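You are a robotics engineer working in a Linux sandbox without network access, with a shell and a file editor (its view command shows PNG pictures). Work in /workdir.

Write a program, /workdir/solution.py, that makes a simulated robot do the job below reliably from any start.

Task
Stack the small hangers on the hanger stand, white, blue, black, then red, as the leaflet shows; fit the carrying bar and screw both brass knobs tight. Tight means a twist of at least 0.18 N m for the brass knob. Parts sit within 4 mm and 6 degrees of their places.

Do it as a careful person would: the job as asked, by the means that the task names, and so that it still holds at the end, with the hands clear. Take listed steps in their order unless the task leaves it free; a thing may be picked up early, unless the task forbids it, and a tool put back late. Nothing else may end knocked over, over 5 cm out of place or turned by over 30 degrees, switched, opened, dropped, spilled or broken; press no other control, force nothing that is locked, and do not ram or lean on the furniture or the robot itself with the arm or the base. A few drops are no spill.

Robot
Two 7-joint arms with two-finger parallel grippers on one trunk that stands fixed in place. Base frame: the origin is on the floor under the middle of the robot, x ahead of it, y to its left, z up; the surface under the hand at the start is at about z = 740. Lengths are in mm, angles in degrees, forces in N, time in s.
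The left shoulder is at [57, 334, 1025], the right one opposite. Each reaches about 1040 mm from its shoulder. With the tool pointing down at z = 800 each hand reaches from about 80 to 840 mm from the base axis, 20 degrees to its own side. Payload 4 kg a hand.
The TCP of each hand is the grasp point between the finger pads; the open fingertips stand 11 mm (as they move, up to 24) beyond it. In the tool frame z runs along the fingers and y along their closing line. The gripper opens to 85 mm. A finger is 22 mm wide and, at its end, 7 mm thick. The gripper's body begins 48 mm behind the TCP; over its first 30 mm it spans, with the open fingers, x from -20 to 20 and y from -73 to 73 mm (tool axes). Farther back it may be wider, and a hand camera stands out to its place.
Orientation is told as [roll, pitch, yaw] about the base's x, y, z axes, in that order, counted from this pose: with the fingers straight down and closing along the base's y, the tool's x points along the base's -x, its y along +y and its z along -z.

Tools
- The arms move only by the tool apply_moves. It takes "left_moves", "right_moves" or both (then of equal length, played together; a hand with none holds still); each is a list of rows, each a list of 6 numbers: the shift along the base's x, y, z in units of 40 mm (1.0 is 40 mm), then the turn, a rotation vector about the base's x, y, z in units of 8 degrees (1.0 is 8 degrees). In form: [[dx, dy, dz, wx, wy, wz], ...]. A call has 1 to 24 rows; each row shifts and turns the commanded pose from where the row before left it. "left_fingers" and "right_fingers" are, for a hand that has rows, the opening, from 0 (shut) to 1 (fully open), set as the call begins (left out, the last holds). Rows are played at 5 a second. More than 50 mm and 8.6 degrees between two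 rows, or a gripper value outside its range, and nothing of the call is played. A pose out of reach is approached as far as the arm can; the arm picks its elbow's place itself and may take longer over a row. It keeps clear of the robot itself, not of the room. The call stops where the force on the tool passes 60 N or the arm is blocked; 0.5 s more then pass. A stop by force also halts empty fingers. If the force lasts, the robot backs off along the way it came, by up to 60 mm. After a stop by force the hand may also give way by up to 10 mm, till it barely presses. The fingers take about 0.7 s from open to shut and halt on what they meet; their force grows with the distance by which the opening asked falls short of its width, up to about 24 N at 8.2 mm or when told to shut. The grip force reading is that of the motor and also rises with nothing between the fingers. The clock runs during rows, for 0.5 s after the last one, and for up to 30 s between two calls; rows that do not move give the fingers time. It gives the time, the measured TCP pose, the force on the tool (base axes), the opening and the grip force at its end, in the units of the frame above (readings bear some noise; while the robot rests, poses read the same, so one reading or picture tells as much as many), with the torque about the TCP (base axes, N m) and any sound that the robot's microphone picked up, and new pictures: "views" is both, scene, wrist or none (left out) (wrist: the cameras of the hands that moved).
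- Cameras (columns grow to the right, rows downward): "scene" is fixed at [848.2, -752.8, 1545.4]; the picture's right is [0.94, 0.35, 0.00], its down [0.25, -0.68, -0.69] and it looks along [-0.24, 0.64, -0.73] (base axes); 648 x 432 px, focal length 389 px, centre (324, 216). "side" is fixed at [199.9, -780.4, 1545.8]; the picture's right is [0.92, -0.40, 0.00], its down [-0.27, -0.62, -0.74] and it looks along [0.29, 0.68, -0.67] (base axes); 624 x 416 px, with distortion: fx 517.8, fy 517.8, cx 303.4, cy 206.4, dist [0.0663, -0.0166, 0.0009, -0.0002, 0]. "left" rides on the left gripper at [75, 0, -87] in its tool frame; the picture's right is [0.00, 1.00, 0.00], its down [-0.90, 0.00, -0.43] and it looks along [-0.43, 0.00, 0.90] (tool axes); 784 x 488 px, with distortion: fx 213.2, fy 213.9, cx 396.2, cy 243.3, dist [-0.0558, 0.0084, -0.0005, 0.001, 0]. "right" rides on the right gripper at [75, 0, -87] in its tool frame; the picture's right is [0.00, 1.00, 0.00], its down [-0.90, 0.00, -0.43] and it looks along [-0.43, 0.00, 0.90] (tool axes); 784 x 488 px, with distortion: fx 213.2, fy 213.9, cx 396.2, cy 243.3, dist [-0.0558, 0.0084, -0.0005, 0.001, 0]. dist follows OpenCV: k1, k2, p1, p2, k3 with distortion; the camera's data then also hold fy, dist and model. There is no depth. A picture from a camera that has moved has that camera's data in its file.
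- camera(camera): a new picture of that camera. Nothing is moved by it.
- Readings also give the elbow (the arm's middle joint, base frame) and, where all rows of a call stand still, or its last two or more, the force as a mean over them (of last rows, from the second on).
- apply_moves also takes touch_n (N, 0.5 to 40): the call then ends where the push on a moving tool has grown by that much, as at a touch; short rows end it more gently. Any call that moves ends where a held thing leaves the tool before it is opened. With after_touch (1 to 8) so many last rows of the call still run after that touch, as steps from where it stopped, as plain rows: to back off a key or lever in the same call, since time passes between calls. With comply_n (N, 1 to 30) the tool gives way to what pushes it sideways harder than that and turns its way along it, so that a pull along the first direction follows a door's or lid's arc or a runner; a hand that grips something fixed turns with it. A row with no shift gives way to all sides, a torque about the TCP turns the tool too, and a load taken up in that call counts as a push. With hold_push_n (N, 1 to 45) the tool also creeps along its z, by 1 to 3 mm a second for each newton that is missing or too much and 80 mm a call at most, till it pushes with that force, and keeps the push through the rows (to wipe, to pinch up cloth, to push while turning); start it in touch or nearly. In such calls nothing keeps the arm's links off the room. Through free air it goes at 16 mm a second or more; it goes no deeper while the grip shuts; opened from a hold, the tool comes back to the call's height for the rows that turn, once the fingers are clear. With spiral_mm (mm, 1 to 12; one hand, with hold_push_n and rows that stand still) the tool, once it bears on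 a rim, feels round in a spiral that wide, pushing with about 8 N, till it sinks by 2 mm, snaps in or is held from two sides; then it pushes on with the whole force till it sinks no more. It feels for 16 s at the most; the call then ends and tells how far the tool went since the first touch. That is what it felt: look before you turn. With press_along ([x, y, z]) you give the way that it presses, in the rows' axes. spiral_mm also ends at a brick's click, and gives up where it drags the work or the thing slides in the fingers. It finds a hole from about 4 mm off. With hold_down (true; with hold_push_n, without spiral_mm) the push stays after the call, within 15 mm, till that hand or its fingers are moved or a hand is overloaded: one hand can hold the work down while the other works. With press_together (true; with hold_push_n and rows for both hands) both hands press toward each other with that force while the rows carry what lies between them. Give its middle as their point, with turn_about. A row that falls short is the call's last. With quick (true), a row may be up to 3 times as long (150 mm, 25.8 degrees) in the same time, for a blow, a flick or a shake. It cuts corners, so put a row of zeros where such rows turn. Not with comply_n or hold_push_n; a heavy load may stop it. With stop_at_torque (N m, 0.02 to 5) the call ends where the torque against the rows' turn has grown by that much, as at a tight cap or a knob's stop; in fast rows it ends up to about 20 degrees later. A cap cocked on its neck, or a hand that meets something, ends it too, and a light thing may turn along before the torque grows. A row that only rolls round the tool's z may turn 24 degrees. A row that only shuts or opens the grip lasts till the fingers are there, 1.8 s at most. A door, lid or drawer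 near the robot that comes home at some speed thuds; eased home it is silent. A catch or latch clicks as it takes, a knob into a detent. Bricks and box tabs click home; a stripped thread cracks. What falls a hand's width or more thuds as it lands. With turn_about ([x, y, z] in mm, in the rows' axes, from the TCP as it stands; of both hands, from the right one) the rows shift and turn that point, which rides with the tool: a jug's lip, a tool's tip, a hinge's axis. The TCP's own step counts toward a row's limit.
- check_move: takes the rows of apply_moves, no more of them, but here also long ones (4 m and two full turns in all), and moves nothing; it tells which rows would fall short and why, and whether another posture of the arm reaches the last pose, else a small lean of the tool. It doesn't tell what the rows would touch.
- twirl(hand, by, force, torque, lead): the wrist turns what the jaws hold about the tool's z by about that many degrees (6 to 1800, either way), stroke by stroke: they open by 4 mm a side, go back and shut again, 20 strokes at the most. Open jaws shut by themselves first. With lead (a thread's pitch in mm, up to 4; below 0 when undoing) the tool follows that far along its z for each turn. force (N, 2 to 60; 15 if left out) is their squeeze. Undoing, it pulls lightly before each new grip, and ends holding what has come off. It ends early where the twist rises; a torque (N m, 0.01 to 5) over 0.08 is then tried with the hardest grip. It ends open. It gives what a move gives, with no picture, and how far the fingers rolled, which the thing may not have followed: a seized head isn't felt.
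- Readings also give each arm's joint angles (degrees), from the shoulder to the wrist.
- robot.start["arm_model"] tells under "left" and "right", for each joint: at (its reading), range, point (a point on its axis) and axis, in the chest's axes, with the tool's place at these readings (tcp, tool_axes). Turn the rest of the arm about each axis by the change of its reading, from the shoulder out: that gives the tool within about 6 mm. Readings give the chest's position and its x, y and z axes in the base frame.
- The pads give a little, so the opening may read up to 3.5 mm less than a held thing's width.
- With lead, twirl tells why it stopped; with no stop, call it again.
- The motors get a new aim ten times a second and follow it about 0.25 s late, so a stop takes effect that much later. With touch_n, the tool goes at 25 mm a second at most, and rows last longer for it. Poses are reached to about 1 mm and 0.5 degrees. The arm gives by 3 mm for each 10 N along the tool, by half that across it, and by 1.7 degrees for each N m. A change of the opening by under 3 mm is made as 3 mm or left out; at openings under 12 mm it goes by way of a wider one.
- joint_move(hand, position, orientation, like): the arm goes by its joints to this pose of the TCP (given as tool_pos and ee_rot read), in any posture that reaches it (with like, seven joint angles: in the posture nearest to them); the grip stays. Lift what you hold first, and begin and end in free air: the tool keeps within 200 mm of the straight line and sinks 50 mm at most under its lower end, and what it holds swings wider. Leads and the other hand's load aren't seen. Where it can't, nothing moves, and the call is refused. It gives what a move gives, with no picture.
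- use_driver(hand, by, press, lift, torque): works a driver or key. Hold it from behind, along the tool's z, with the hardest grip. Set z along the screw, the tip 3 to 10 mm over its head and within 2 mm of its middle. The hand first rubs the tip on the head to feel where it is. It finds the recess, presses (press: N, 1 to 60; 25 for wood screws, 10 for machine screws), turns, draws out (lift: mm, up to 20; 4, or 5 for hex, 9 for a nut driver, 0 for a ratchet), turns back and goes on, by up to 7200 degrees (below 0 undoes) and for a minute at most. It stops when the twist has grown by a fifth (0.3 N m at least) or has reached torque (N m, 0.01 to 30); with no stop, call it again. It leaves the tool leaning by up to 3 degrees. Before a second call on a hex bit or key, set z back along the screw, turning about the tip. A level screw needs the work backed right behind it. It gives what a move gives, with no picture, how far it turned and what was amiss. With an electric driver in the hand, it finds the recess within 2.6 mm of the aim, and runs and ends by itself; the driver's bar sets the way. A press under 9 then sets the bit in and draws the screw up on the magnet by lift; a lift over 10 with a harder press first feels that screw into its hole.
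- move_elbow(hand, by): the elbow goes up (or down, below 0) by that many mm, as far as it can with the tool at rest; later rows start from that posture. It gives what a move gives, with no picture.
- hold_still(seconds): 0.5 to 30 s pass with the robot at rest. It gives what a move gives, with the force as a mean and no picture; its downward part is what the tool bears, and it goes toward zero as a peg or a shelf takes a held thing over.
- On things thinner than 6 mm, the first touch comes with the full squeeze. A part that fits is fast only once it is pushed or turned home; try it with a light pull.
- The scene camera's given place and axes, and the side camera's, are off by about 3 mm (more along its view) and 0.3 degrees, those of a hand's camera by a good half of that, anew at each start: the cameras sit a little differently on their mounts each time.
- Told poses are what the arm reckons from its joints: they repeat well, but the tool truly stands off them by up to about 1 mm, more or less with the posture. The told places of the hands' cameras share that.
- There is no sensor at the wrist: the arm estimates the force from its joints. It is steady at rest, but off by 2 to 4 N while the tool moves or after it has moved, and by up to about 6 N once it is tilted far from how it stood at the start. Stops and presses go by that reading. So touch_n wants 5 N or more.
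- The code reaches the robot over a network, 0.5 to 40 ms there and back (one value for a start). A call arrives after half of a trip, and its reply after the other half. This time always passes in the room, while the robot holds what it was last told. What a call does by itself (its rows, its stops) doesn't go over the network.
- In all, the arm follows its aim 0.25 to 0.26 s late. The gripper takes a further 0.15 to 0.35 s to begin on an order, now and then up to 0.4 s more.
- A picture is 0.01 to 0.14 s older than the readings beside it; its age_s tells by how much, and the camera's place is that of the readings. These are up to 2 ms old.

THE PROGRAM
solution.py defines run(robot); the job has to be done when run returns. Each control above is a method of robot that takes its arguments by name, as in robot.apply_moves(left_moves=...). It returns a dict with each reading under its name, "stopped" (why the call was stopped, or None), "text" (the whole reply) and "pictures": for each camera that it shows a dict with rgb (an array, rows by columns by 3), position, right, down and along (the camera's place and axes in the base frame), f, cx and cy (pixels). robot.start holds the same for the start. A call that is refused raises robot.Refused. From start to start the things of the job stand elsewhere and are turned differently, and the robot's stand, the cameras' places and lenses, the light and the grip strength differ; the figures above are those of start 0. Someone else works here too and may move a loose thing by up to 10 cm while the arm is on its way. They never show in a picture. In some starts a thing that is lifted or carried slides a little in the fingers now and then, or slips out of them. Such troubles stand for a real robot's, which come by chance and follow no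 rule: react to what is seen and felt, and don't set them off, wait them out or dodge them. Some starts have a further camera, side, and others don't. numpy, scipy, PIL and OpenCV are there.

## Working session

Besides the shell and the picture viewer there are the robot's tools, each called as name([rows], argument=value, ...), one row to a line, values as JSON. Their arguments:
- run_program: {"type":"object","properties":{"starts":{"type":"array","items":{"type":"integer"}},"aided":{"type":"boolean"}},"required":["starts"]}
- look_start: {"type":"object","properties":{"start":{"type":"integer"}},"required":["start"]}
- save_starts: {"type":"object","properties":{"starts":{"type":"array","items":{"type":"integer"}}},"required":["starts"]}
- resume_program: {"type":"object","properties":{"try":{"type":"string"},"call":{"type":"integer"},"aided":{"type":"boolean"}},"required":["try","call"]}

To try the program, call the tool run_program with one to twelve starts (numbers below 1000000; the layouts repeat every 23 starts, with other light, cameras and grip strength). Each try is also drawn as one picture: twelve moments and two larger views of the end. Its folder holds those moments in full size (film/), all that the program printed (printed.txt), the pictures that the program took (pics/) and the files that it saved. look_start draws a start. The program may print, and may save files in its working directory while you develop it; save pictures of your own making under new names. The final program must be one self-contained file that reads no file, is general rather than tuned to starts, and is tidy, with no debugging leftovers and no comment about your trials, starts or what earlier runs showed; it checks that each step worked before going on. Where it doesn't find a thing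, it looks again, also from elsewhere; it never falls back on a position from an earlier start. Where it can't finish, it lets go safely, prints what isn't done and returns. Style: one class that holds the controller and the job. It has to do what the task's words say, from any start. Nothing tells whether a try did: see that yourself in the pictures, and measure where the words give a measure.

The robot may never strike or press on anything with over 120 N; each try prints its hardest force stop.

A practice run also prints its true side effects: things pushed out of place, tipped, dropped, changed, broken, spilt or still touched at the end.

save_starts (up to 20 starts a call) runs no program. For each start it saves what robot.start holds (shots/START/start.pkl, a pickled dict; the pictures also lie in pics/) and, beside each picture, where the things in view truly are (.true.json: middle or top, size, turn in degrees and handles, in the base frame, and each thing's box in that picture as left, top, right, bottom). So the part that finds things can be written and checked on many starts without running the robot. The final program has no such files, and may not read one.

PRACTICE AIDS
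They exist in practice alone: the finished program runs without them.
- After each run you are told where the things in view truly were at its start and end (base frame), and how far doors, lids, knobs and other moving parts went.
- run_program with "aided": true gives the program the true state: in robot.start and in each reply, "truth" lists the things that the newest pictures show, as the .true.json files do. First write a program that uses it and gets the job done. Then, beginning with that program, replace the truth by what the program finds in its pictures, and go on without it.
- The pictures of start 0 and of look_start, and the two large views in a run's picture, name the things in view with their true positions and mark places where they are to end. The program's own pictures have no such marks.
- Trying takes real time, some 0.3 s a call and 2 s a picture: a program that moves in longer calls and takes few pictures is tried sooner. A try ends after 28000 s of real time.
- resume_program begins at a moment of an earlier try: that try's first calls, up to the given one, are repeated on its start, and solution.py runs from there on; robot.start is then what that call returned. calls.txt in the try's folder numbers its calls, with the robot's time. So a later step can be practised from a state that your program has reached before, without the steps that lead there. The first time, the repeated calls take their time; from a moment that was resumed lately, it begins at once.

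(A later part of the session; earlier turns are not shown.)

```bash
cd /workdir; cat src/c_see.py src/d_move.py
```

```text
    # ------------------------------------------------------------------ seeing

    @staticmethod
    def project(view, points):
        """Pixel coordinates of points; far outside the picture for those behind or beside the camera."""
        c = (points - view['frame'][:3, 3]) @ view['frame'][:3, :3]
        depth = np.maximum(c[..., 2], 1e-3)
        x, y = np.clip(c[..., 0] / depth, -4, 4), np.clip(c[..., 1] / depth, -4, 4)
        k1, k2, p1, p2, k3 = view['dist']
        r2 = x * x + y * y
        k = 1 + r2 * (k1 + r2 * (k2 + r2 * k3))
        return np.stack([view['f'] * (x * k + 2 * p1 * x * y + p2 * (r2 + 2 * x * x)) + view['cx'],
                         view['fy'] * (y * k + p1 * (r2 + 2 * y * y) + 2 * p2 * x * y) + view['cy']], -1)

    @staticmethod
    def sample(image, uv, how=cv2.INTER_LINEAR):
        uv = np.clip(uv, -9, 9999).astype(np.float32)
        return cv2.remap(image, uv[..., 0], uv[..., 1], how)

    @staticmethod
    def camera_frame(picture):
        f = np.eye(4)
        f[:3] = np.c_[picture['right'], picture['down'], picture['along'], picture['position']]
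        return f

    @staticmethod
    def read_pose(reply, hand):
        return np.r_[reply[hand + '_tool_pos'], reply[hand + '_ee_rot']].astype(float)

    @staticmethod
    def free_pixels(lens, size, gap):
        """1 where the gripper doesn't hide the scene from its own camera."""
        free = np.zeros(size, np.uint8)
        free[3:-3, 3:-3] = 1
        inner = .0041 * gap
        half = np.array([(inner - .015, .07), (inner + .15, .07), (inner + .19, .29), (1.4 * inner + .38, .29),
                         (1.9, 1.2), (0, 1.2), (0, .6), (1.25 * inner - .015, .6), (inner - .015, .25)])
        for side in (1, -1):
            cv2.fillPoly(free, [np.int32(half * (side * lens['f'], lens['fy']) + (lens['cx'], lens['cy']))], 0)
        return free

    def shows(self, view, points):
        """Which points fall on the view's usable pixels."""
        height, width = view['free'].shape
        u, v = np.clip(self.project(view, points).round(), 0, (width - 1, height - 1)).astype(int).reshape(-1, 2).T
        return view['free'][v, u].reshape(points.shape[:-1]) > 0

    def in_sight(self, view, points, others, margin=2):
        """Which points the view shows, with none of the other things in the way."""
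        ray = view['frame'][:3, 3] - points
        reach = np.linalg.norm(ray, axis=1)[:, None]
        sight = points[:, None] + (ray / reach)[:, None] * np.minimum(np.arange(4, 260, 3), reach)[..., None]
        clear = self.shows(view, points)
        for name, f in others.items():
            clear &= self.distance(name, f, sight).min(1) > margin
        return clear

    def make_view(self, reply, hand):
        """A hand's picture with its camera frame, its colours in units of the table's, and its usable pixels."""
        view = {k: v for k, v in reply['pictures'][hand].items() if k in ('f', 'fy', 'cx', 'cy', 'dist')}
        view['tool'] = self.tool(self.read_pose(reply, hand))
        view['frame'] = view['tool'] @ self.mount[hand]
        rgb = reply['pictures'][hand]['rgb'].astype(np.float32) + 8
        view['free'] = self.free_pixels(view, rgb.shape[:2], reply[hand + '_finger_gap'])
        cells = self.cells(0)[20:-45, 45:-85]
        ray = view['frame'][:3, 3] - cells
        seen = self.shows(view, cells) & (ray[..., 2] > .35 * np.linalg.norm(ray, axis=-1))
        table = self.sample(rgb, self.project(view, cells))[seen] if seen.sum() > 500 else rgb[view['free'] > 0]
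        view['rgb'] = cv2.GaussianBlur(rgb / np.median(table, 0), (0, 0), .6)
        return view

    @staticmethod
    def cells(height):
        """The points of the map, so high over the table."""
        return np.stack(np.broadcast_arrays(MAP_X[:, None], MAP_Y, TABLE + height), -1)

    def tones(self, view, points):
        """How the lightness, red and blue that a view shows at a grid of points differ from the table's."""
        log = np.log(self.sample(view['rgb'], self.project(view, points)) + 1e-5)
        return np.stack([log.mean(-1), log[..., 0] - log[..., 1], log[..., 2] - log[..., 1]], -1)

    @staticmethod
    def likeness(tone, colour):
        """From 0 to 1, how much tones look like a colour."""
        def ramp(v, low, high):
            return np.clip((v - low) / (high - low), 0, 1)

        light, red, blue = np.moveaxis(tone, -1, 0)
        like = {'red': ramp(red, .25, .42), 'blue': ramp(blue - red, .55, .85), 'brass': ramp(-blue, .25, .55),
                'white': ramp(np.minimum(light + blue - red, 3 * light + .3), .25, .55),
                'paper': ramp(blue - red, .12, .28)}
        like['black'] = ramp(1.5 * blue - light - 2 * red, .5, .9) * (1 - like['blue'])
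        like['wood'] = ramp(2 * red + blue - light, .25, .5) * (1 - like['red']) * (1 - like['blue'])
        return like[colour]

    def flatten(self, view, height):
        """The view laid on the map: its tones with the uneven light taken out, and each cell's weight."""
        if height not in view:
            cells = self.cells(height)
            ray = view['frame'][:3, 3] - cells
            reach = np.linalg.norm(ray, axis=-1)
            seen = self.shows(view, cells) & (ray[..., 2] > .35 * reach)
            tone = self.tones(view, cells)
            bare = np.float32(seen * np.exp(-((tone / (.35, .07, .1)) ** 2).sum(-1)))
            light = cv2.blur(tone * bare[..., None], (41, 41)) / (cv2.blur(bare, (41, 41))[..., None] + .03)
            view[height] = tone - light, seen * (200 * ray[..., 2] / reach ** 2) ** 3
        return view[height]

    def colour_map(self, views, colour, height=9):
        """For each cell of the map: 1 where it shows this colour, -1 where it doesn't, 0 where it isn't seen."""
        maps = [self.flatten(view, height) for view in views]
        return (sum((2 * self.likeness(tone, colour) - 1) * weight for tone, weight in maps)
                / (sum(weight for _, weight in maps) + 1e-5))

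    def match(self, kind, evidence, allowed=None, headings=None):
        """The flat frame at which a part's outline best explains the map, and how well (1 at best)."""
        if headings is None:
            headings = {'knob': [0], 'bar': range(-180, 0, 3)}.get(kind, range(-180, 180, 3))
        n = {'knob': 10, 'leaflet': 78}.get(kind, 55)
        grid = np.stack(np.meshgrid(*[np.arange(n, -n - 1, -1) * CELL] * 2, indexing='ij'), -1)
        size = [fft.next_fast_len(s + n, True) for s in evidence.shape]
        spectrum = fft.rfft2(np.float32(evidence), size)
        best = (-1, None)
        for heading in headings:
            xy = grid @ self.frame(yaw=heading)[:2, :2]
            d = self.flat_distance(kind, xy)
            used = xy[..., 1] < (20 if kind == 'leaflet' else np.inf)
            inside, outside = used & (d < 0) & (d > -15), used & (d > 5) & (d < 14)
            pattern = np.float32(inside / inside.sum() - outside / outside.sum()) / 2
            score = fft.irfft2(spectrum * fft.rfft2(pattern, size), size)[n:n + len(MAP_X), n:n + len(MAP_Y)]
            score = score if allowed is None else score * allowed
            i, j = np.unravel_index(score.argmax(), score.shape)
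            if score[i, j] > best[0]:
                best = (score[i, j], self.frame(MAP_X[i], MAP_Y[j], TABLE, yaw=heading))
        return best[1], best[0]

    def hull_edges(self, view, f, body, bodies):
        """Points on the silhouette of a convex body among others (in its frame), and their normals in the picture."""
        uv = self.project(view, self.place(f, body))
        ring = cv2.convexHull(np.float32(uv), returnPoints=False).ravel()
        points, normals = [], []
        for a, b in zip(ring, np.roll(ring, -1)):
            step = uv[b] - uv[a]
            length = np.linalg.norm(step) + 1e-6
            n = int(np.clip(length / 2 + .7, 0, 40))
            points.append(body[a] + (np.arange(n)[:, None] + .5) / max(n, 1) * (body[b] - body[a]))
            normals.append(np.tile([step[1], -step[0]], (n, 1)) / length)
        points, normals = np.concatenate(points), np.concatenate(normals)
        for hull in (cv2.convexHull(np.float32(self.project(view, self.place(f, other)))) for other in bodies):
            outer = [cv2.pointPolygonTest(hull, tuple(p), True) < .5 for p in self.project(view, self.place(f, points))]
            points, normals = points[outer], normals[outer]
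        return points, normals

    def visible_edges(self, name, f, view, others):
        """The part's edges that the view shows: points in its frame, normals in the picture, colour contrast."""
        kind, colour = self.kind(name), self.colour(name)
        shape, eye = self.shapes[kind], (view['frame'][:3, 3] - f[:3, 3]) @ f[:3, :3]
        flat = kind not in ('knob', 'stud')
        groups = [(*self.hull_edges(view, f, body, [] if flat else shape['bodies']), ANY if flat else CONTRAST[colour])
                  for body in shape['bodies']]
        if kind == 'knob' and eye[2] < -.35 * np.linalg.norm(eye):
            groups.append((*self.hull_edges(view, f, shape['bore'], []), CONTRAST['bore']))
        if flat:
            rim, out = shape['rim'], shape['normals']
            hole = (np.hypot(np.abs(rim[:, 0]) - POST, rim[:, 1]) < 6) & (kind == 'bar')
            end = (np.abs(rim[:, 0]) > POST + 15) & (kind == 'bar')
            facing = ((eye[:2] - rim) * out).sum(1) > 0
            at_foot = (facing & (colour != 'white')) == (eye[2] > 0)
            for part, z, contrast in ((~hole & ~end, np.where(at_foot, 0, HEIGHT[kind]), CONTRAST[colour]),
                                      (hole | end, HEIGHT[kind], ANY), ((hole | end) & facing, 0, ANY)):
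                points = np.c_[rim, np.broadcast_to(z, len(rim))]
                along = np.c_[-out[:, 1], out[:, 0], np.zeros(len(out))]
                step = self.project(view, self.place(f, points + along / 2)) - self.project(view, self.place(f, points))
                length = np.linalg.norm(step, axis=1) + 1e-9
                normals = step[:, ::-1] * (-1, 1) * np.sign(eye[2]) / length[:, None]
                part = part & (np.diff(np.cumsum(np.minimum(length * (1 + hole), 2)) // 2, prepend=0) > 0)  # evenly in pixels
                groups.append((points[part], normals[part], contrast))
        points, normals = (np.concatenate([g[i] for g in groups]) for i in (0, 1))
        contrast = np.concatenate([np.tile(np.float32(g[2]), (len(g[0]), 1)) for g in groups])
        world = self.place(f, points)
        keep = self.in_sight(view, world, others)
        if flat:
            keep &= self.in_sight(view, world, {name: f}, -1)
        return points[keep], normals[keep], contrast[keep]

    def edge_offsets(self, view, uv, normals, contrast, radius):
        """How far along each normal the picture's edge lies from the model's, in pixels, and how clear it is."""
        t = np.arange(-2 * radius - 2, 2 * radius + 2.1, .5)
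        colours = self.sample(view['rgb'], uv[:, None] + t[:, None] * normals[:, None], cv2.INTER_CUBIC)
        drop = colours[:, :-3] - colours[:, 3:]
        t = t[:-3] + .75
        strength = np.where(contrast.any(1)[:, None], (drop * contrast[:, None]).sum(-1),
                            np.linalg.norm(drop * (1, 1, 1.4), axis=-1) / 2)
        left, mid, right = strength[:, :-2], strength[:, 1:-1], strength[:, 2:]
        peak = (mid >= left) & (mid > right)
        k = (peak * np.sqrt(np.clip(mid, 0, .25)) * np.exp(-(t[1:-1] / radius) ** 2 / 2)).argmax(1)
        left, mid, right, peak = (a[np.arange(len(k)), k] for a in (left, mid, right, peak))
        offset = t[k + 1] + .25 * (right - left) / np.maximum(2 * mid - left - right, 1e-6) * peak
        return offset, peak * np.clip((mid - .02) / .06, 0, 1)

    def align(self, views, edges, start, prior, spread, pivot=np.eye(4), radii=(5, 4, 3, 2, 1.5, 1.5, 1.5)):
        """Moves a frame till the model's edges lie on the pictures'.

        edges(frame, view) gives the edges. The frame stays within about `spread` (three shifts and three turns
        in the axes of `pivot`, which rides on it) of `prior`. Returns it, the count of edges that agree and their share.
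        """
        to_pivot, from_pivot = pivot, np.linalg.inv(pivot)
        nudges = [to_pivot @ self.frame(*d) @ from_pivot for d in np.eye(6) * .1]
        f, found, agree, total = start, None, 0, 0
        for step, radius in enumerate(radii):
            if step % 3 == 0:
                found = [(view, *edges(f, view)) for view in views]
            rows, offsets, clear = [np.zeros((0, 6))], [np.zeros(0)], [np.zeros(0)]
            for view, points, normals, contrast in found:
                if len(points):
                    uv = self.project(view, self.place(f, points))
                    moved = np.stack([self.project(view, self.place(f @ n, points)) for n in nudges], 1)
                    rows.append(((moved - uv[:, None]) * normals[:, None]).sum(-1) / .1)
                    offset, weight = self.edge_offsets(view, uv, normals, contrast, radius)
                    offsets.append(offset)
                    clear.append(weight)
            rows, offsets, clear = np.concatenate(rows), np.concatenate(offsets), np.concatenate(clear)
            off = from_pivot @ np.linalg.inv(prior) @ f @ to_pivot
            off = np.r_[off[:3, 3], Rotation.from_matrix(off[:3, :3]).as_rotvec(degrees=True)]
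            rows, off = np.c_[rows, np.ones(len(rows))], np.r_[off, 0]      # blur makes things look fatter or thinner
            stiff, change, rest = 1 / np.square((*spread, .6)), None, offsets
            for scale in (radius, radius / 2, radius / 3):
                w = clear / (1 + (rest / scale) ** 2) ** 2 / 2
                change = np.linalg.solve(rows.T @ (rows * w[:, None]) + np.diag(stiff), rows.T @ (w * offsets) - stiff * off)
                rest = offsets - rows @ change
            f = f @ to_pivot @ self.frame(*change[:6]) @ from_pivot
            agree, total = (clear * np.exp(-(rest / 1.2) ** 4)).sum(), len(rest)
        return f, agree, agree / max(total, 1)

    @staticmethod
    def merit(result):
        _, count, share = result
        return count * share ** .3

    def fit(self, name, prior, views, spread, starts=None, ignore=(), along=True, **how):
        """The best of the alignments of a part that begin at `starts`: its frame, and the count and share of edges."""
        def edges(f, view):
            riders = {part: f @ seat for part, seat in self.seated.items() if name == 'stand'}
            others = {**self.where, **riders, **view.get('load', {})}
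            return self.visible_edges(name, f, view, {k: v for k, v in others.items() if k not in (name, *ignore)})

        how.setdefault('pivot', self.level_pivot(name, prior))
        fits = []
        for start in starts or [prior]:
            fits.append(self.align(views, edges, start, prior, spread, **how))
            if fits[-1][2] > .95:
                break
        best = max(fits, key=self.merit)
        if name != 'bar' or not along:
            return best
        how['radii'] = (3, 2, 1.5, 1.5)         # only its ends and holes tell the bar's place along itself
        fits += [self.align(views, edges, best[0] @ self.frame(x), prior, spread, **how) for x in range(-36, 37, 3)]
        return max(fits, key=lambda r: r[1] * (1 - .5 / max(r[2], .01)) - ((np.linalg.inv(prior) @ r[0])[0, 3] / 6) ** 2)

    def calibrate(self, hand, replies):
        """Finds where the hand's camera really sits, from its pictures of the open finger pads."""
        def edges(f, view):
            points, normals = [], []
            for side in (1, -1):
                for a, b in PAD_EDGES * (1, side, 1):
                    step = np.diff(self.project(view, self.place(f, [a, b])), axis=0)[0]
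                    points.append(np.linspace(a, b, 10))
                    normals.append(np.tile(step[::-1] * (-side, side) / np.linalg.norm(step), (10, 1)))
            return np.concatenate(points), np.concatenate(normals), np.tile(np.float32([-.5, -.5, 0]), (80, 1))

        told = np.mean([np.linalg.inv(self.tool(self.read_pose(r, hand))) @ self.camera_frame(r['pictures'][hand])
                        for r in replies], 0)
        told[:3, :3] = Rotation.from_matrix(told[:3, :3]).as_matrix()
        self.mount[hand] = told
        views = [dict(self.make_view(r, hand), frame=told) for r in replies]
        fits = [self.align(views, edges, self.frame(x, y), np.eye(4), (4, 4, 4, .01, .01, .01))
                for x, y in itertools.product((0, -3, 3), repeat=2)]
        shift, _, share = max(fits, key=lambda result: result[1])
        if share > .4:
            self.mount[hand] = np.linalg.inv(shift) @ told

    # ------------------------------------------------------------------ moving

    def call(self, control, **arguments):
        self.last = getattr(self.robot, control)(**arguments)
        return self.last['stopped']

    def posture(self, hand, poses):
        """With the elbow up: the arm's unused length, the wrist's bend, and its twist (unwrapped like the yaw)."""
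        upper, fore, reach = self.links[hand]
        axes = Rotation.from_euler('xyz', poses[:, 3:], degrees=True).as_matrix()
        camera, back = -axes[:, :, 0], axes[:, :, 2]
        arm = poses[:, :3] + back * reach - self.shoulder[hand]
        length = np.linalg.norm(arm, axis=1)[:, None]
        along = arm / length
        up = (0, 0, 1) - along * along[:, 2:]
        foot = (upper ** 2 - fore ** 2 + length ** 2) / 2 / length
        rise = np.sqrt(np.maximum(upper ** 2 - foot ** 2, 0))
        forearm = (arm - foot * along - rise * up / np.linalg.norm(up, axis=1)[:, None]) / fore
        bend = np.degrees(np.arccos(np.clip(-(forearm * back).sum(1), -1, 1)))
        twist = np.degrees(np.arctan2((np.cross(forearm, camera) * back).sum(1), (forearm * camera).sum(1)))
        rough = poses[:, 5] + 180 - np.degrees(np.arctan2(arm[:, 1], arm[:, 0]))
        return upper + fore - length[:, 0], bend, -SIDE[hand] * (rough + self.wrap(twist - rough))

    def unwrapped(self, hand, poses, twist=0.0):
        """The same poses, with the yaw on the turn at which the last joint stands nearest to `twist`."""
        poses = np.array(poses, float)
        flat = poses.reshape(-1, 6)
        flat[:, 5] += 360 * SIDE[hand] * np.round((self.posture(hand, flat)[2] - twist) / 360)
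        return poses

    def pose(self, hand):
        return self.unwrapped(hand, self.read_pose(self.last, hand), self.last[hand + '_joint angles'][6])

    def pose_for(self, hand, tool):
        return self.unwrapped(hand, self.poses_of(tool)[0])

    def strain(self, hand, poses):
        """How awkward poses are for the arm: 0 when easy, 1 at the most that it should be asked."""
        spare, bend, twist = self.posture(hand, poses)
        outward = 140 if hand == 'left' else 155        # the elbow swings out as the last joint nears its end
        to_other = np.linalg.norm(poses[:, :2] - self.parked(HANDS[hand == 'left'])[:2], axis=1)
        return np.max([0 * spare, (48 - spare) / 40, (spare - 420) / 40, (42 - bend) / 20, (bend - 97) / 15,
                       (twist - outward + 50) / 50, (-twist - 105) / 50, (330 - to_other) / 100], 0)

    def room(self, poses, gap, skip=(), load=None):
        """For each pose, the least distance of the hand and its load from the things around and the wall."""
        tip = np.interp(gap, (0, 34, 60, 85), (24, 23.4, 19.5, 11))
        balls = [(x, side * y, z, 0) for x in (-11, -4, 4, 11) for y in (gap / 2, gap / 2 + 7)
                 for z in (tip, tip - 14) for side in (1, -1)]
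        balls += [(0, side * y, z, r) for side in (1, -1)
                  for y, z, r in ((gap / 2 + 9, tip - 32, 11), (gap / 3 + 27, tip - 50, 16), (gap / 4 + 40, -48, 16))]
        balls = np.r_[balls, HAND_BALLS]
        if load:
            kind = self.kind(load[0])
            rim = self.shapes[kind]['rim'][::8]
            for z in (0, HEIGHT[kind]):
                balls = np.r_[balls, np.c_[self.place(load[1], np.c_[rim, np.full(len(rim), z)]), np.zeros(len(rim))]]
        axes = Rotation.from_euler('xyz', poses[:, 3:], degrees=True).as_matrix() * (-1, 1, -1)
        points = poses[:, None, :3] + balls[:, :3] @ axes.transpose(0, 2, 1)
        d = np.minimum(self.wall - points[..., 1], 8 * (points[..., 2] - balls[:, 3] - TABLE) + balls[:, 3])
        for name, f in self.where.items():
            if name not in skip:
                d = np.minimum(d, self.distance(name, f, points) - (8 if name == 'leaflet' else 0))
        return (d - balls[:, 3]).min(1)

    @staticmethod
    def steps(path, length, angle):
        """Poses along a path, at most so far apart."""
        poses = [path[0]]
        for a, b in zip(path, path[1:]):
            n = int(np.ceil(max(np.linalg.norm(b[:3] - a[:3]) / length, np.linalg.norm(b[3:] - a[3:]) / angle, 1e-6)))
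            poses += [a + (b - a) * (i + 1) / n for i in range(n)]
        return np.array(poses)

    def rows(self, poses):
        turns = Rotation.from_euler('xyz', poses[:, 3:], degrees=True)
        return np.c_[np.diff(poses[:, :3], axis=0) / 40, (turns[1:] * turns[:-1].inv()).as_rotvec(degrees=True) / 8].tolist()

    def move(self, hand, *path, pace=40, gap=None, rest=0, **how):
        """Moves through the poses in straight lines. Returns whether a touch ended it."""
        rows = self.rows(self.steps([self.pose(hand), *path], pace, 8)) if path else []
        rows += [[0.0] * 6] * rest
        if gap is not None:
            how[hand + '_fingers'] = gap / 85
        for i in range(0, len(rows), 24):
            stopped = self.call('apply_moves', **{hand + '_moves': rows[i:i + 24]}, **how)
            if stopped and 'touch_n' in how and 'as was asked' in stopped:
                return True
            if stopped:
                raise RuntimeError(f'the {hand} arm stopped: {stopped}')
        return False

    def shifted(self, hand, x=0.0, y=0.0, z=0.0):
        return self.pose(hand) + (x, y, z, 0, 0, 0)

    def settle(self, hand, pose):
        """Comes down to a pose in two steps, so that the second takes out the error of the first."""
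        self.move(hand, pose + (0, 0, 4, 0, 0, 0), pace=15, rest=1)
        self.move(hand, pose, pace=15, rest=1)
        if (np.abs(pose - self.pose(hand)) > (2, 2, 3, 1.5, 1.5, 1)).any():
            raise RuntimeError(f'the {hand} hand does not reach its aim')

    def grip(self, hand, gap):
        self.move(hand, gap=gap, rest=5)
        return self.last[hand + '_finger_gap']

    def holds(self, hand):
        return self.load is not None and self.last[hand + '_finger_gap'] > WIDTH[self.kind(self.load[0])] - 4

    def route(self, hand, goal, gap):
        """Poses that lead to the goal within the arm's reach and clear of everything."""
        start = self.pose(hand)
        ends = np.array([start, goal])
        at_ends = self.room(ends, gap, load=self.load) - 2
        limit = max(1.1, self.strain(hand, ends).max() + .05)

        def above(pose, z, inward):
            toward = self.shoulder[hand][:2] - pose[:2]
            return np.r_[pose[:2] + toward * inward / np.linalg.norm(toward), max(z, pose[2]), pose[3:]]

        def trouble(path):
            poses = self.steps(path, 12, 5)
            away = np.linalg.norm(poses[:, None, :2] - ends[:, :2], axis=-1)
            margin = np.minimum((at_ends + away / 4).min(1), 32 if self.load else 15)
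            overboard = max(0, min(330, *ends[:, 0]) - poses[:, 0].min()) if self.load else 0
            return (np.maximum(self.strain(hand, poses) - limit, 0).max() * 100 + overboard / 50
                    + np.maximum((margin - self.room(poses, gap, load=self.load)) / np.maximum(margin, 8), 0).max() * 8)

        def in_reach(path):
            return 'fall short' not in self.robot.check_move(**{hand + '_moves': self.rows(self.steps(path, 250, 60))})['text']

        paths = [[start, goal]]
        for z, a, b in itertools.product((850, 925, 980), (0, 50, 130), (0, 50, 130)):
            paths.append([start, above(start, z, a), above(goal, z, b), goal])
            for x, y in ((520, 250), (450, 100)):
                turn = (x, SIDE[hand] * y, max(z, 925))
                paths.append(paths[-1][:2] + [np.r_[turn, start[3:]], np.r_[turn, goal[3:]]] + paths[-1][-2:])
        second_best = []
        for path in sorted(paths, key=lambda p: len(self.steps(p, 20, 4))):
            bad = trouble(path)
            if bad == 0 and in_reach(path):
                return path[1:]
            if 0 < bad < 5:
                second_best.append((bad, path))
        for _, path in sorted(second_best, key=lambda option: option[0]):
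            if in_reach(path):
                return path[1:]
        raise RuntimeError(f'there is no clear way for the {hand} hand')

    def travel(self, hand, goal, gap=None):
        """Takes a hand to a pose in free air, after the other one has made way."""
        other = HANDS[hand == 'left']
        if np.linalg.norm(self.pose(other)[:3] - self.parked(other)[:3]) > 50:
            self.park(other)
        self.follow(hand, goal, gap)

    def follow(self, hand, goal, gap):
        """Goes the route in short legs, minding the elbow between them."""
        for _ in range(2):
            path = self.route(hand, goal, max(self.last[hand + '_finger_gap'], gap or 0))
            poses = self.steps([self.pose(hand), *path], 30 if self.load else 40, 7.5)[1:]
            for leg in np.array_split(poses, (len(poses) + 7) // 8):
                self.move(hand, *leg, pace=45, gap=gap, rest=1)
                self.mind_elbow(hand)
            if (np.abs(goal - self.pose(hand)) < (8, 8, 8, 3, 3, 3)).all():
                return
        raise RuntimeError(f'the {hand} hand does not reach its aim')

    def parked(self, hand):
        y = min(470, self.wall - 105) if hand == 'left' else -480
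        return self.unwrapped(hand, (290, y, 1080, 0, 0, 190 * SIDE[hand]))

    def mind_elbow(self, hand):
        """Brings the elbow up when it has drifted sideways, and turns back a shoulder that is wound round."""
        pose, joints, elbow = self.pose(hand), self.last[hand + '_joint angles'], self.last[hand + '_elbow']
        twist = self.posture(hand, pose[None])[2][0]
        x, y, _ = self.place(self.tool(pose), (0, 0, -self.links[hand][2])) - self.shoulder[hand]
        aside = (elbow - self.shoulder[hand]) @ (-y, x, 0) / np.hypot(x, y)
        if min(abs(joints[0]), abs(joints[2])) > 70 and abs(twist) < 160 and pose[2] > 980 and not self.load:
            self.call('joint_move', hand=hand, position=list(pose[:3]), orientation=list(self.wrap(pose[3:])),
                      like=[0, 0, 0, joints[3], 0, joints[5], twist])
        elif abs(aside) > 90 or aside > 30 and elbow[1] > self.wall - 190:
            self.call('move_elbow', hand=hand, by=150)

    def park(self, hand):
        self.follow(hand, self.parked(hand), 30)

    def look(self, hand):
        self.move(hand, rest=1, views='wrist')
        if self.load and not self.holds(hand):
            raise RuntimeError(f'the {self.load[0]} has left the hand')
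        self.lens[hand] = self.make_view(self.last, hand)
        return self.lens[hand]
```

```bash
cd /workdir; cat src/e_plan.py src/f_find.py
```

```text
    # ------------------------------------------------------------------ planning

    def make_grips(self, kind):
        """Ways to take a part: the tool's frames in the part's, and their costs."""
        if kind == 'hanger':
            spots = [(x, -13, 0, abs(x) / 100) for x in (0, 25, -25, 50, -50)]
            spots += [(side * x, 68.7 - .446 * x, -24 * side, .3 + x / 100) for x in (45, 65) for side in (1, -1)]
            ways = itertools.product(spots, (0, 180), (0, 10, -10, 20, -20, 28, -28), (0,))
        elif kind == 'bar':
            spots = [(x, 0, 0, abs(x) / 60) for x in (0, 25, -25, -35, -45, 50, -55)]
            ways = itertools.product(spots, (0,), (0, 10, -10, 20, -20, 28, -28), (0, 5, -5, 10, -10))
        else:
            ways = itertools.product([(0, 0, 0, 0)], (0,), (0, 15, -15, 25, -25, 35, -35, 45, -45, 85, -85, 135, -135), (0,))
        frames, costs = [], []
        for (x, y, yaw, cost), flip, pitch, roll in ways:
            z = (3.5 if kind == 'knob' else 2) + np.abs(np.sin(np.radians([pitch, roll]))) @ (11, OPENING[kind] / 2 + 7)
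            z, deeper = min(z, 11.3), 6 * (abs(pitch) == 85)
            frames.append(self.tool((x, y, z, roll, pitch, yaw + flip)) @ self.frame(z=deeper - TIP))
            costs.append(cost + (min(abs(pitch), 45) / 30) ** 2 + (roll / 8) ** 2)
        return np.array(frames), np.array(costs)

    def twins(self, name, f):
        """The frames at which a part looks the same as at f."""
        step = {'knob': 15, 'bar': 180}.get(self.kind(name), 360)
        return np.array([f @ self.frame(yaw=yaw) for yaw in range(0, 360, step)])

    def visit_costs(self, hand, tools, rise, gap, skip):
        """The cost of coming down by `rise` to each tool frame; endless where the hand can't."""
        poses = self.unwrapped(hand, self.poses_of(tools))
        up = np.array([0, 0, rise, 0, 0, 0])
        strain = np.maximum(self.strain(hand, poses), self.strain(hand, poses + up))
        costs = np.full(len(poses), np.inf)
        fine = strain <= 1
        if fine.any():
            room = np.min([self.room(poses[fine] + up * part, gap, skip) for part in (0, .3, .6, 1)], 0)
            costs[fine] = np.where(room > 1.5, 1.5 * strain[fine] ** 2 + np.maximum(1 - room / 10, 0), np.inf)
        return costs.reshape(tools.shape[:-2])

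    def put_costs(self, hand, name, goal):
        """For each grip and each twin of the goal, the cost of putting the part there."""
        kind = self.kind(name)
        tools = self.twins(name, goal)[None] @ self.grips[kind][0][:, None]
        on_stand = goal[2, 3] > TABLE + PLATE - 2
        costs = self.visit_costs(hand, tools, TABLE + STUD + 15 - goal[2, 3] if on_stand else 45, OPENING[kind],
                                 (name, *self.seated))
        if kind == 'bar' and on_stand:      # the end under the camera has to be in the picture
            ends = np.linalg.inv(self.grips[kind][0])[:, :3] @ (-POST - 21, 0, HEIGHT[kind], 1)
            costs[~self.shows(dict(self.lens[hand], frame=self.mount[hand]), ends)] = np.inf
        if kind == 'knob' and on_stand:
            costs[tools[..., 2, 2] > -.999] = np.inf
            costs += np.minimum(self.visit_costs(hand, tools @ self.frame(-40, 0, -28), 0, 28, tuple(self.where)), 2)
        return costs

    def choose(self, name, source, put_costs):
        """The cheapest (cost, hand, grip, twin of the source, twin of the goal) by which a part can be carried."""
        kind, best = self.kind(name), (np.inf,)
        grips, own = self.grips[kind]
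        for hand, put in put_costs.items():
            take = self.visit_costs(hand, self.twins(name, source)[None] @ grips[:, None], 45, OPENING[kind], (name,))
            costs = own + take.min(1) + put.min(1)
            for part, used, grip in self.tried:
                if (part, used) == (name, hand):
                    costs += .15 + .3 * (np.arange(len(costs)) == grip)
            i = costs.argmin()
            if costs[i] < best[0]:
                best = (costs[i], hand, i, take[i].argmin(), put[i].argmin())
        return best

    def spare_room(self, name, f):
        """How far a part at f would lie from the other things."""
        rim = self.shapes[self.kind(name)]['rim'][::6]
        points = self.place(f, np.c_[rim, np.full(len(rim), 5)])
        skip = (name, *self.seated) if name == 'stand' else (name,)
        return min(self.wall - 20 - points[:, 1].max(), points[:, 0].min() - 270, points[:, 1].min() + 470,
                   *(self.distance(other, g, points).min() for other, g in self.where.items() if other not in skip))

    def free_places(self, name, headings, margin=45):
        """Places on the bare table for a part, the most central first."""
        places = [self.frame(x, y, TABLE, yaw=yaw) for x in range(340, 700, 40) for y in range(-320, 321, 40)
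                  for yaw in headings]
        places.sort(key=lambda f: np.hypot(f[0, 3] - 480, f[1, 3]))
        return (f for f in places if self.spare_room(name, f) > margin)

    def draw_plan(self, name, spots, shift):
        """The cost, the hand and its pose that best draw a part along, at one of these spots of it."""
        f, held = self.where[name], name == 'stand'
        ways = list(itertools.product(spots, (0, -15, -30, -40), range(0, 360, 15)))
        tools = np.array([self.tool((*self.place(f, spot), 0, pitch, yaw)) @ self.frame(-10 * (pitch < 0), 0, -24)
                          for spot, pitch, yaw in ways])
        own = np.array([(pitch / 40) ** 2 + np.abs(spot[0]) / 100 - f[:3, :3] @ spot @ shift / 2e4 for spot, pitch, _ in ways])
        gap, lowest, rise = (OPENING['stand'], 0, 65) if held else (0, 12, 30)
        best = (np.inf,)
        for hand in HANDS:
            costs = own + sum(self.visit_costs(hand, self.frame(*shift * part + (0, 0, lowest)) @ tools, rise, gap,
                                               (name, *self.seated) if held and part else ()) for part in (0, .5, 1)) / 3
            if costs.min() < best[0]:
                best = (costs.min(), hand, self.pose_for(hand, tools[costs.argmin()]))
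        return best

    def slides(self, name, longest):
        """Shifts toward the robot by which a part can slide over the table without meeting anything."""
        f = self.where[name]
        margin = min(6, self.spare_room(name, f) - 1)
        for angle in np.radians((180, 155, 205, 125, 235, 90, 270)):
            for length in range(15, longest + 1, 15):
                shift = length * np.array([np.cos(angle), np.sin(angle), 0])
                if self.spare_room(name, self.frame(*shift) @ f) < margin:
                    break
                yield shift

    # ------------------------------------------------------------------ finding things

    def find_room(self, views):
        """Finds the wall at the table's left end and the leaflet behind the parts."""
        maps = [self.flatten(view, 9) for view in views]
        step = sum(np.linalg.norm(np.gradient(tone, axis=1), axis=-1) * cv2.erode(weight, np.ones((1, 5)))
                   for tone, weight in maps) / (sum(weight for _, weight in maps) + 1e-5)
        edge = np.median(cv2.dilate(step, np.ones((1, 5)))[(MAP_X > 300) & (MAP_X < 950)], 0) * (MAP_Y > 480)
        self.wall = MAP_Y[edge.argmax()] + 10 if edge.max() > .04 else MAP_Y[-1]
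        allowed = (MAP_X[:, None] > 750) & (np.abs(MAP_Y) < 350)
        f, score = self.match('leaflet', self.colour_map(views, 'paper'), allowed, range(-110, -69, 2))
        if score > .4:
            self.where['leaflet'] = f

    def find(self, name, views, reach=np.inf, fallen=False):
        """Looks for a part within `reach` of where it was. Notes and returns its frame, or None."""
        kind, known = self.kind(name), self.where.get(name)
        cells = self.cells(5)
        allowed = np.float32((cells[..., 1] < self.wall) & (cells[..., 1] > -560))
        if known is not None:
            away = np.linalg.norm(cells[..., :2] - known[:2, 3], axis=-1)
            allowed *= (away < reach) * (1 - np.minimum(away, 200) / 2000)
        for other, f in self.where.items():
            if other == 'leaflet':
                allowed *= self.distance(other, f, cells) > 5
            elif other != name and kind == self.kind(other) == 'knob':
                allowed *= np.linalg.norm(cells[..., :2] - self.place(f, MIDDLE[kind])[:2], axis=-1) > 20
        bare = self.distance('stand', self.where['stand'], cells) > 5 if name == 'bar' else 1
        top = [name, *(part for part in self.seated if part in HANGERS and name == 'stand')][-1]
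        height = round(self.seated[top][2, 3]) + 9 if top != name else 9
        rough, score = self.match(self.kind(top), self.colour_map(views, self.colour(top), height), allowed * bare)
        fits = [self.fit(name, f, views, ON_TABLE) for f in (known, rough if score > .25 else None) if f is not None]
        best = max(fits, key=self.merit, default=(None, 0, 0))
        if fallen and (kind == 'knob' or best[2] < .8):
            best = max(best, *self.fallen_fits(name, views, allowed), key=self.merit)
        f, count, share = best
        if share < .45 or count < (12 if kind == 'knob' else 50):
            return None
        self.note(name, f)
        return self.where[name]

    def fallen_fits(self, name, views, allowed):
        """Fits of a part that may have tipped over or landed on something, marked down against a level one."""
        kind = self.kind(name)
        matches = [(*self.match(kind, self.colour_map(views, self.colour(name), rise + 9), allowed), rise)
                   for rise in (0, 20, 45, 70, 108)]
        for rough, _, rise in sorted(matches, key=lambda match: match[1] * (1 if match[2] else 1.2))[-2:]:
            rough, pivot = self.frame(z=rise) @ rough, self.frame(*MIDDLE[kind])
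            if kind == 'knob':
                starts = [self.knob_at(rough, lean, yaw) for lean in KNOB_LIES for yaw in range(0, 360 if lean % 180 else 1, 40)]
                fits = [self.fit(name, f, views, np.add(TIPPED, (0, 0, 8 * (rise > 0), 0, 0, 0))) for f in starts]
            else:
                tilts = itertools.product((0, -15, 15) if kind == 'hanger' else (0, 90), (0, -12, 12))
                fits = [self.fit(name, rough @ pivot @ self.frame(0, 0, 0, *tilt) @ np.linalg.inv(pivot), views, PROPPED,
                                 along=False, radii=(10, 8, 6, 5, 4, 3, 2, 1.5)) for tilt in tilts]
                fits = [self.fit(name, max(fits, key=self.merit)[0], views, PROPPED)]
            yield from ((f, count * .93, share) for f, count, share in fits)

    def examine(self, name):
        """Looks at a knob from close by and from three sides, to learn how it has come to lie."""
        middle = self.place(self.where[name], MIDDLE['knob'])
        hand, views = min(HANDS, key=lambda h: np.linalg.norm(middle - self.shoulder[h])), []
        others = {other: f for other, f in self.where.items() if other != name}
        turn, out, high, pitch, yaw = np.array(list(itertools.product(
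            (0, -30, 30), (95, 50, 0), (145, 185, 240), (0, -20, 20), range(0, 360, 30)))).T
        tools = np.array([self.tool((0, 0, 0, 0, *tilt)) for tilt in zip(pitch, yaw)])
        for side in (60, 180, 300):
            eyes = np.c_[out * np.cos(np.radians(side + turn)), out * np.sin(np.radians(side + turn)), high]
            tools[:, :3, 3] = middle + eyes - tools[:, :3, :3] @ self.mount[hand][:3, 3]
            poses, cameras = self.unwrapped(hand, self.poses_of(tools)), tools @ self.mount[hand]
            strain, facing = self.strain(hand, poses), -(cameras[:, :3, 2] * eyes).sum(1) / np.hypot(out, high)
            for i in np.argsort((np.abs(turn) + np.abs(pitch) + high - out) / 100 + strain - 2 * facing):
                if (strain[i] < 1 and facing[i] > .75 and self.room(poses[i:i + 1], 85)[0] > 16
                        and self.in_sight(dict(self.lens[hand], frame=cameras[i]), middle[None], others)[0]):
                    self.travel(hand, poses[i], 85)
                    views.append(self.look(hand))
                    break
        if not views or self.find(name, views, 70, True) is None:
            raise RuntimeError(f'the {name} cannot be made out')

    def locate(self, name, hand, reach):
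        """Finds a part anew from where the hand is."""
        found = self.find(name, [self.look(hand)], reach)
        if found is None:
            raise RuntimeError(f'the {name} is not where it was')
        return found

    def note(self, name, f):
        """Notes where a part lies, as flat on the table if it nearly is; what sits on the stand goes with it."""
        if name == 'stand' or self.lean(f) < (15 if name in KNOBS else 2) and f[2, 3] < TABLE + 5:
            spot = np.array(MIDDLE.get(self.kind(name), (0, 0, SHOULDER)))
            f = self.frame(*self.place(f, spot)[:2], TABLE, yaw=self.heading(f)) @ self.frame(*-spot[:2])
        self.where[name] = f
        if name == 'stand':
            self.where.update({part: f @ seat for part, seat in self.seated.items()})

    def in_seat(self, name, seat, views, slack=4):
        """Whether the pictures show a part in its seat; a knob may stand up to `slack` over it."""
        goal, kind = self.where['stand'] @ seat, self.kind(name)
        if kind == 'knob':
            f, _, share = self.fit(name, goal, views, (2, 2, 4, .1, .1, .1), [goal, self.frame(z=8) @ goal], tuple(self.where))
            return share > .45 and (np.abs(f[:3, 3] - goal[:3, 3]) < (4, 4, slack)).all()
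        face = self.shapes[kind]['rim'] - 4 * self.shapes[kind]['normals']
        face = self.place(goal, np.c_[face, np.full(len(face), HEIGHT[kind])])
        for view in views:
            seen = self.in_sight(view, face, {'stand': self.where['stand']})
            like = self.likeness(self.tones(view, face[None])[0, seen], self.colour(name))
            if seen.mean() > .3 and like.mean() > (.9 if kind == 'bar' else .45):
                return True
        return False

    def survey(self):
        """Looks over the whole table with both hands and finds the stand and all that isn't on it yet."""
        views = []
        for places in (((470, 240, 1040, 0), (670, 240, 1010, -20)), ((380, 330, 990, 10), (600, 80, 1020, -10))):
            for hand in HANDS:
                replies = []
                for x, y, z, pitch in places:
                    self.follow(hand, self.unwrapped(hand, (x, y * SIDE[hand], z, 0, pitch, 30 * SIDE[hand])), 85)
                    self.move(hand, rest=1, views='wrist')
                    replies.append(self.last)
                self.park(hand)
                if hand not in self.mount:
                    self.calibrate(hand, replies)
                views += [self.make_view(reply, hand) for reply in replies]
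                self.lens[hand] = views[-1]
            self.find_room(views)
            self.where = {name: f for name, f in self.where.items() if name in self.seated or name not in ORDER}
            due, missing = self.undone()[0], ['stand']
            if self.find('stand', views) is not None:
                for name in [name for name in ('bar',) + HANGERS + KNOBS if name not in self.seated]:
                    self.find(name, views, fallen=name == due and bool(self.setbacks))
                    if name == due and name in self.setbacks:
                        self.check_seat(name, views)
                missing = [name for name in ORDER if name not in self.where]
            if not missing:
                return
        if 'stand' in missing or due in missing:
            raise RuntimeError('cannot find: ' + ', '.join(missing))

    def check_seat(self, name, views):
        """Takes a part as seated if it came to lie in its seat when something went wrong."""
        for post in self.free_posts():
            seat = self.seat(name, post)
            goal = self.where['stand'] @ seat
            if name in KNOBS:
                there = self.in_seat(name, seat, views, 12)
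            else:
                away, turn = self.apart(name, goal, self.where.get(name, goal))
                there = away < 12 and turn < 4 and sum(self.in_seat(name, seat, [view]) for view in views) >= len(views) / 2
            if there:
                self.seated[name], self.where[name] = seat, goal
                return

    def measure_load(self, view, needed=True):
        """Finds how the part sits in the fingers now. Returns its frame, or None if it isn't seen."""
        name, held = self.load
        tips = np.linalg.inv(held) @ self.frame(z=TIP - 4)
        pads = self.frame(*tips[:3, 3], yaw=self.heading(tips @ self.frame(yaw=90)) - 90)
        prior = view['tool'] @ held
        slides = [(0, 0, z, roll, pitch) for z, roll, pitch in itertools.product((0, -5), (0, 7, -7), (0, 7, -7))]
        slides += [(x, 0, 0, 0, pitch) for x, pitch in itertools.product((-6, 6, -12, 12), (0, -5, 5))]
        starts = [prior @ pads @ self.frame(*slide) @ np.linalg.inv(pads) for slide in slides]
        f, count, share = self.fit(name, prior, [view], IN_HAND[self.kind(name)], starts, tuple(self.where), pivot=pads)
        if share > .25:
            self.load, view['load'] = (name, np.linalg.inv(view['tool']) @ f), {name: f}
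            return f
        if needed:
            raise RuntimeError(f'the {name} is not seen in the hand')
        return None

    def viewpoint(self, hand, pose):
        """A pose near this one, turned alike, from which the camera sees both posts past the hand and its load."""
        stand, back = self.where['stand'], self.frame(yaw=pose[5])[:3, :3]
        marks = self.place(stand, [(x, y, z) for x in (POST, -POST) for y in (-10, 10) for z in (60, 80, 100, 125)])
        best, least = pose, np.inf
        for shift in itertools.product((0, 60, 120, 170, -60), (0, 45, -45, 90, -90), (25, 65)):
            there = pose + np.r_[back @ shift, 0, 0, 0]
            strain = self.strain(hand, there[None])[0]
            if strain <= 1 and self.room(there[None], 30, load=self.load)[0] > 12:
                view = dict(self.lens[hand], frame=self.tool(there) @ self.mount[hand])
                others = {self.load[0]: self.tool(there) @ self.load[1]}
                seen = self.in_sight(view, marks, others, 5).reshape(2, -1).mean(1)
                cost = np.linalg.norm(shift) / 250 + strain / 5 - 2 * seen.min() - seen.max()
                if cost < least:
                    best, least = there, cost
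        return best
```

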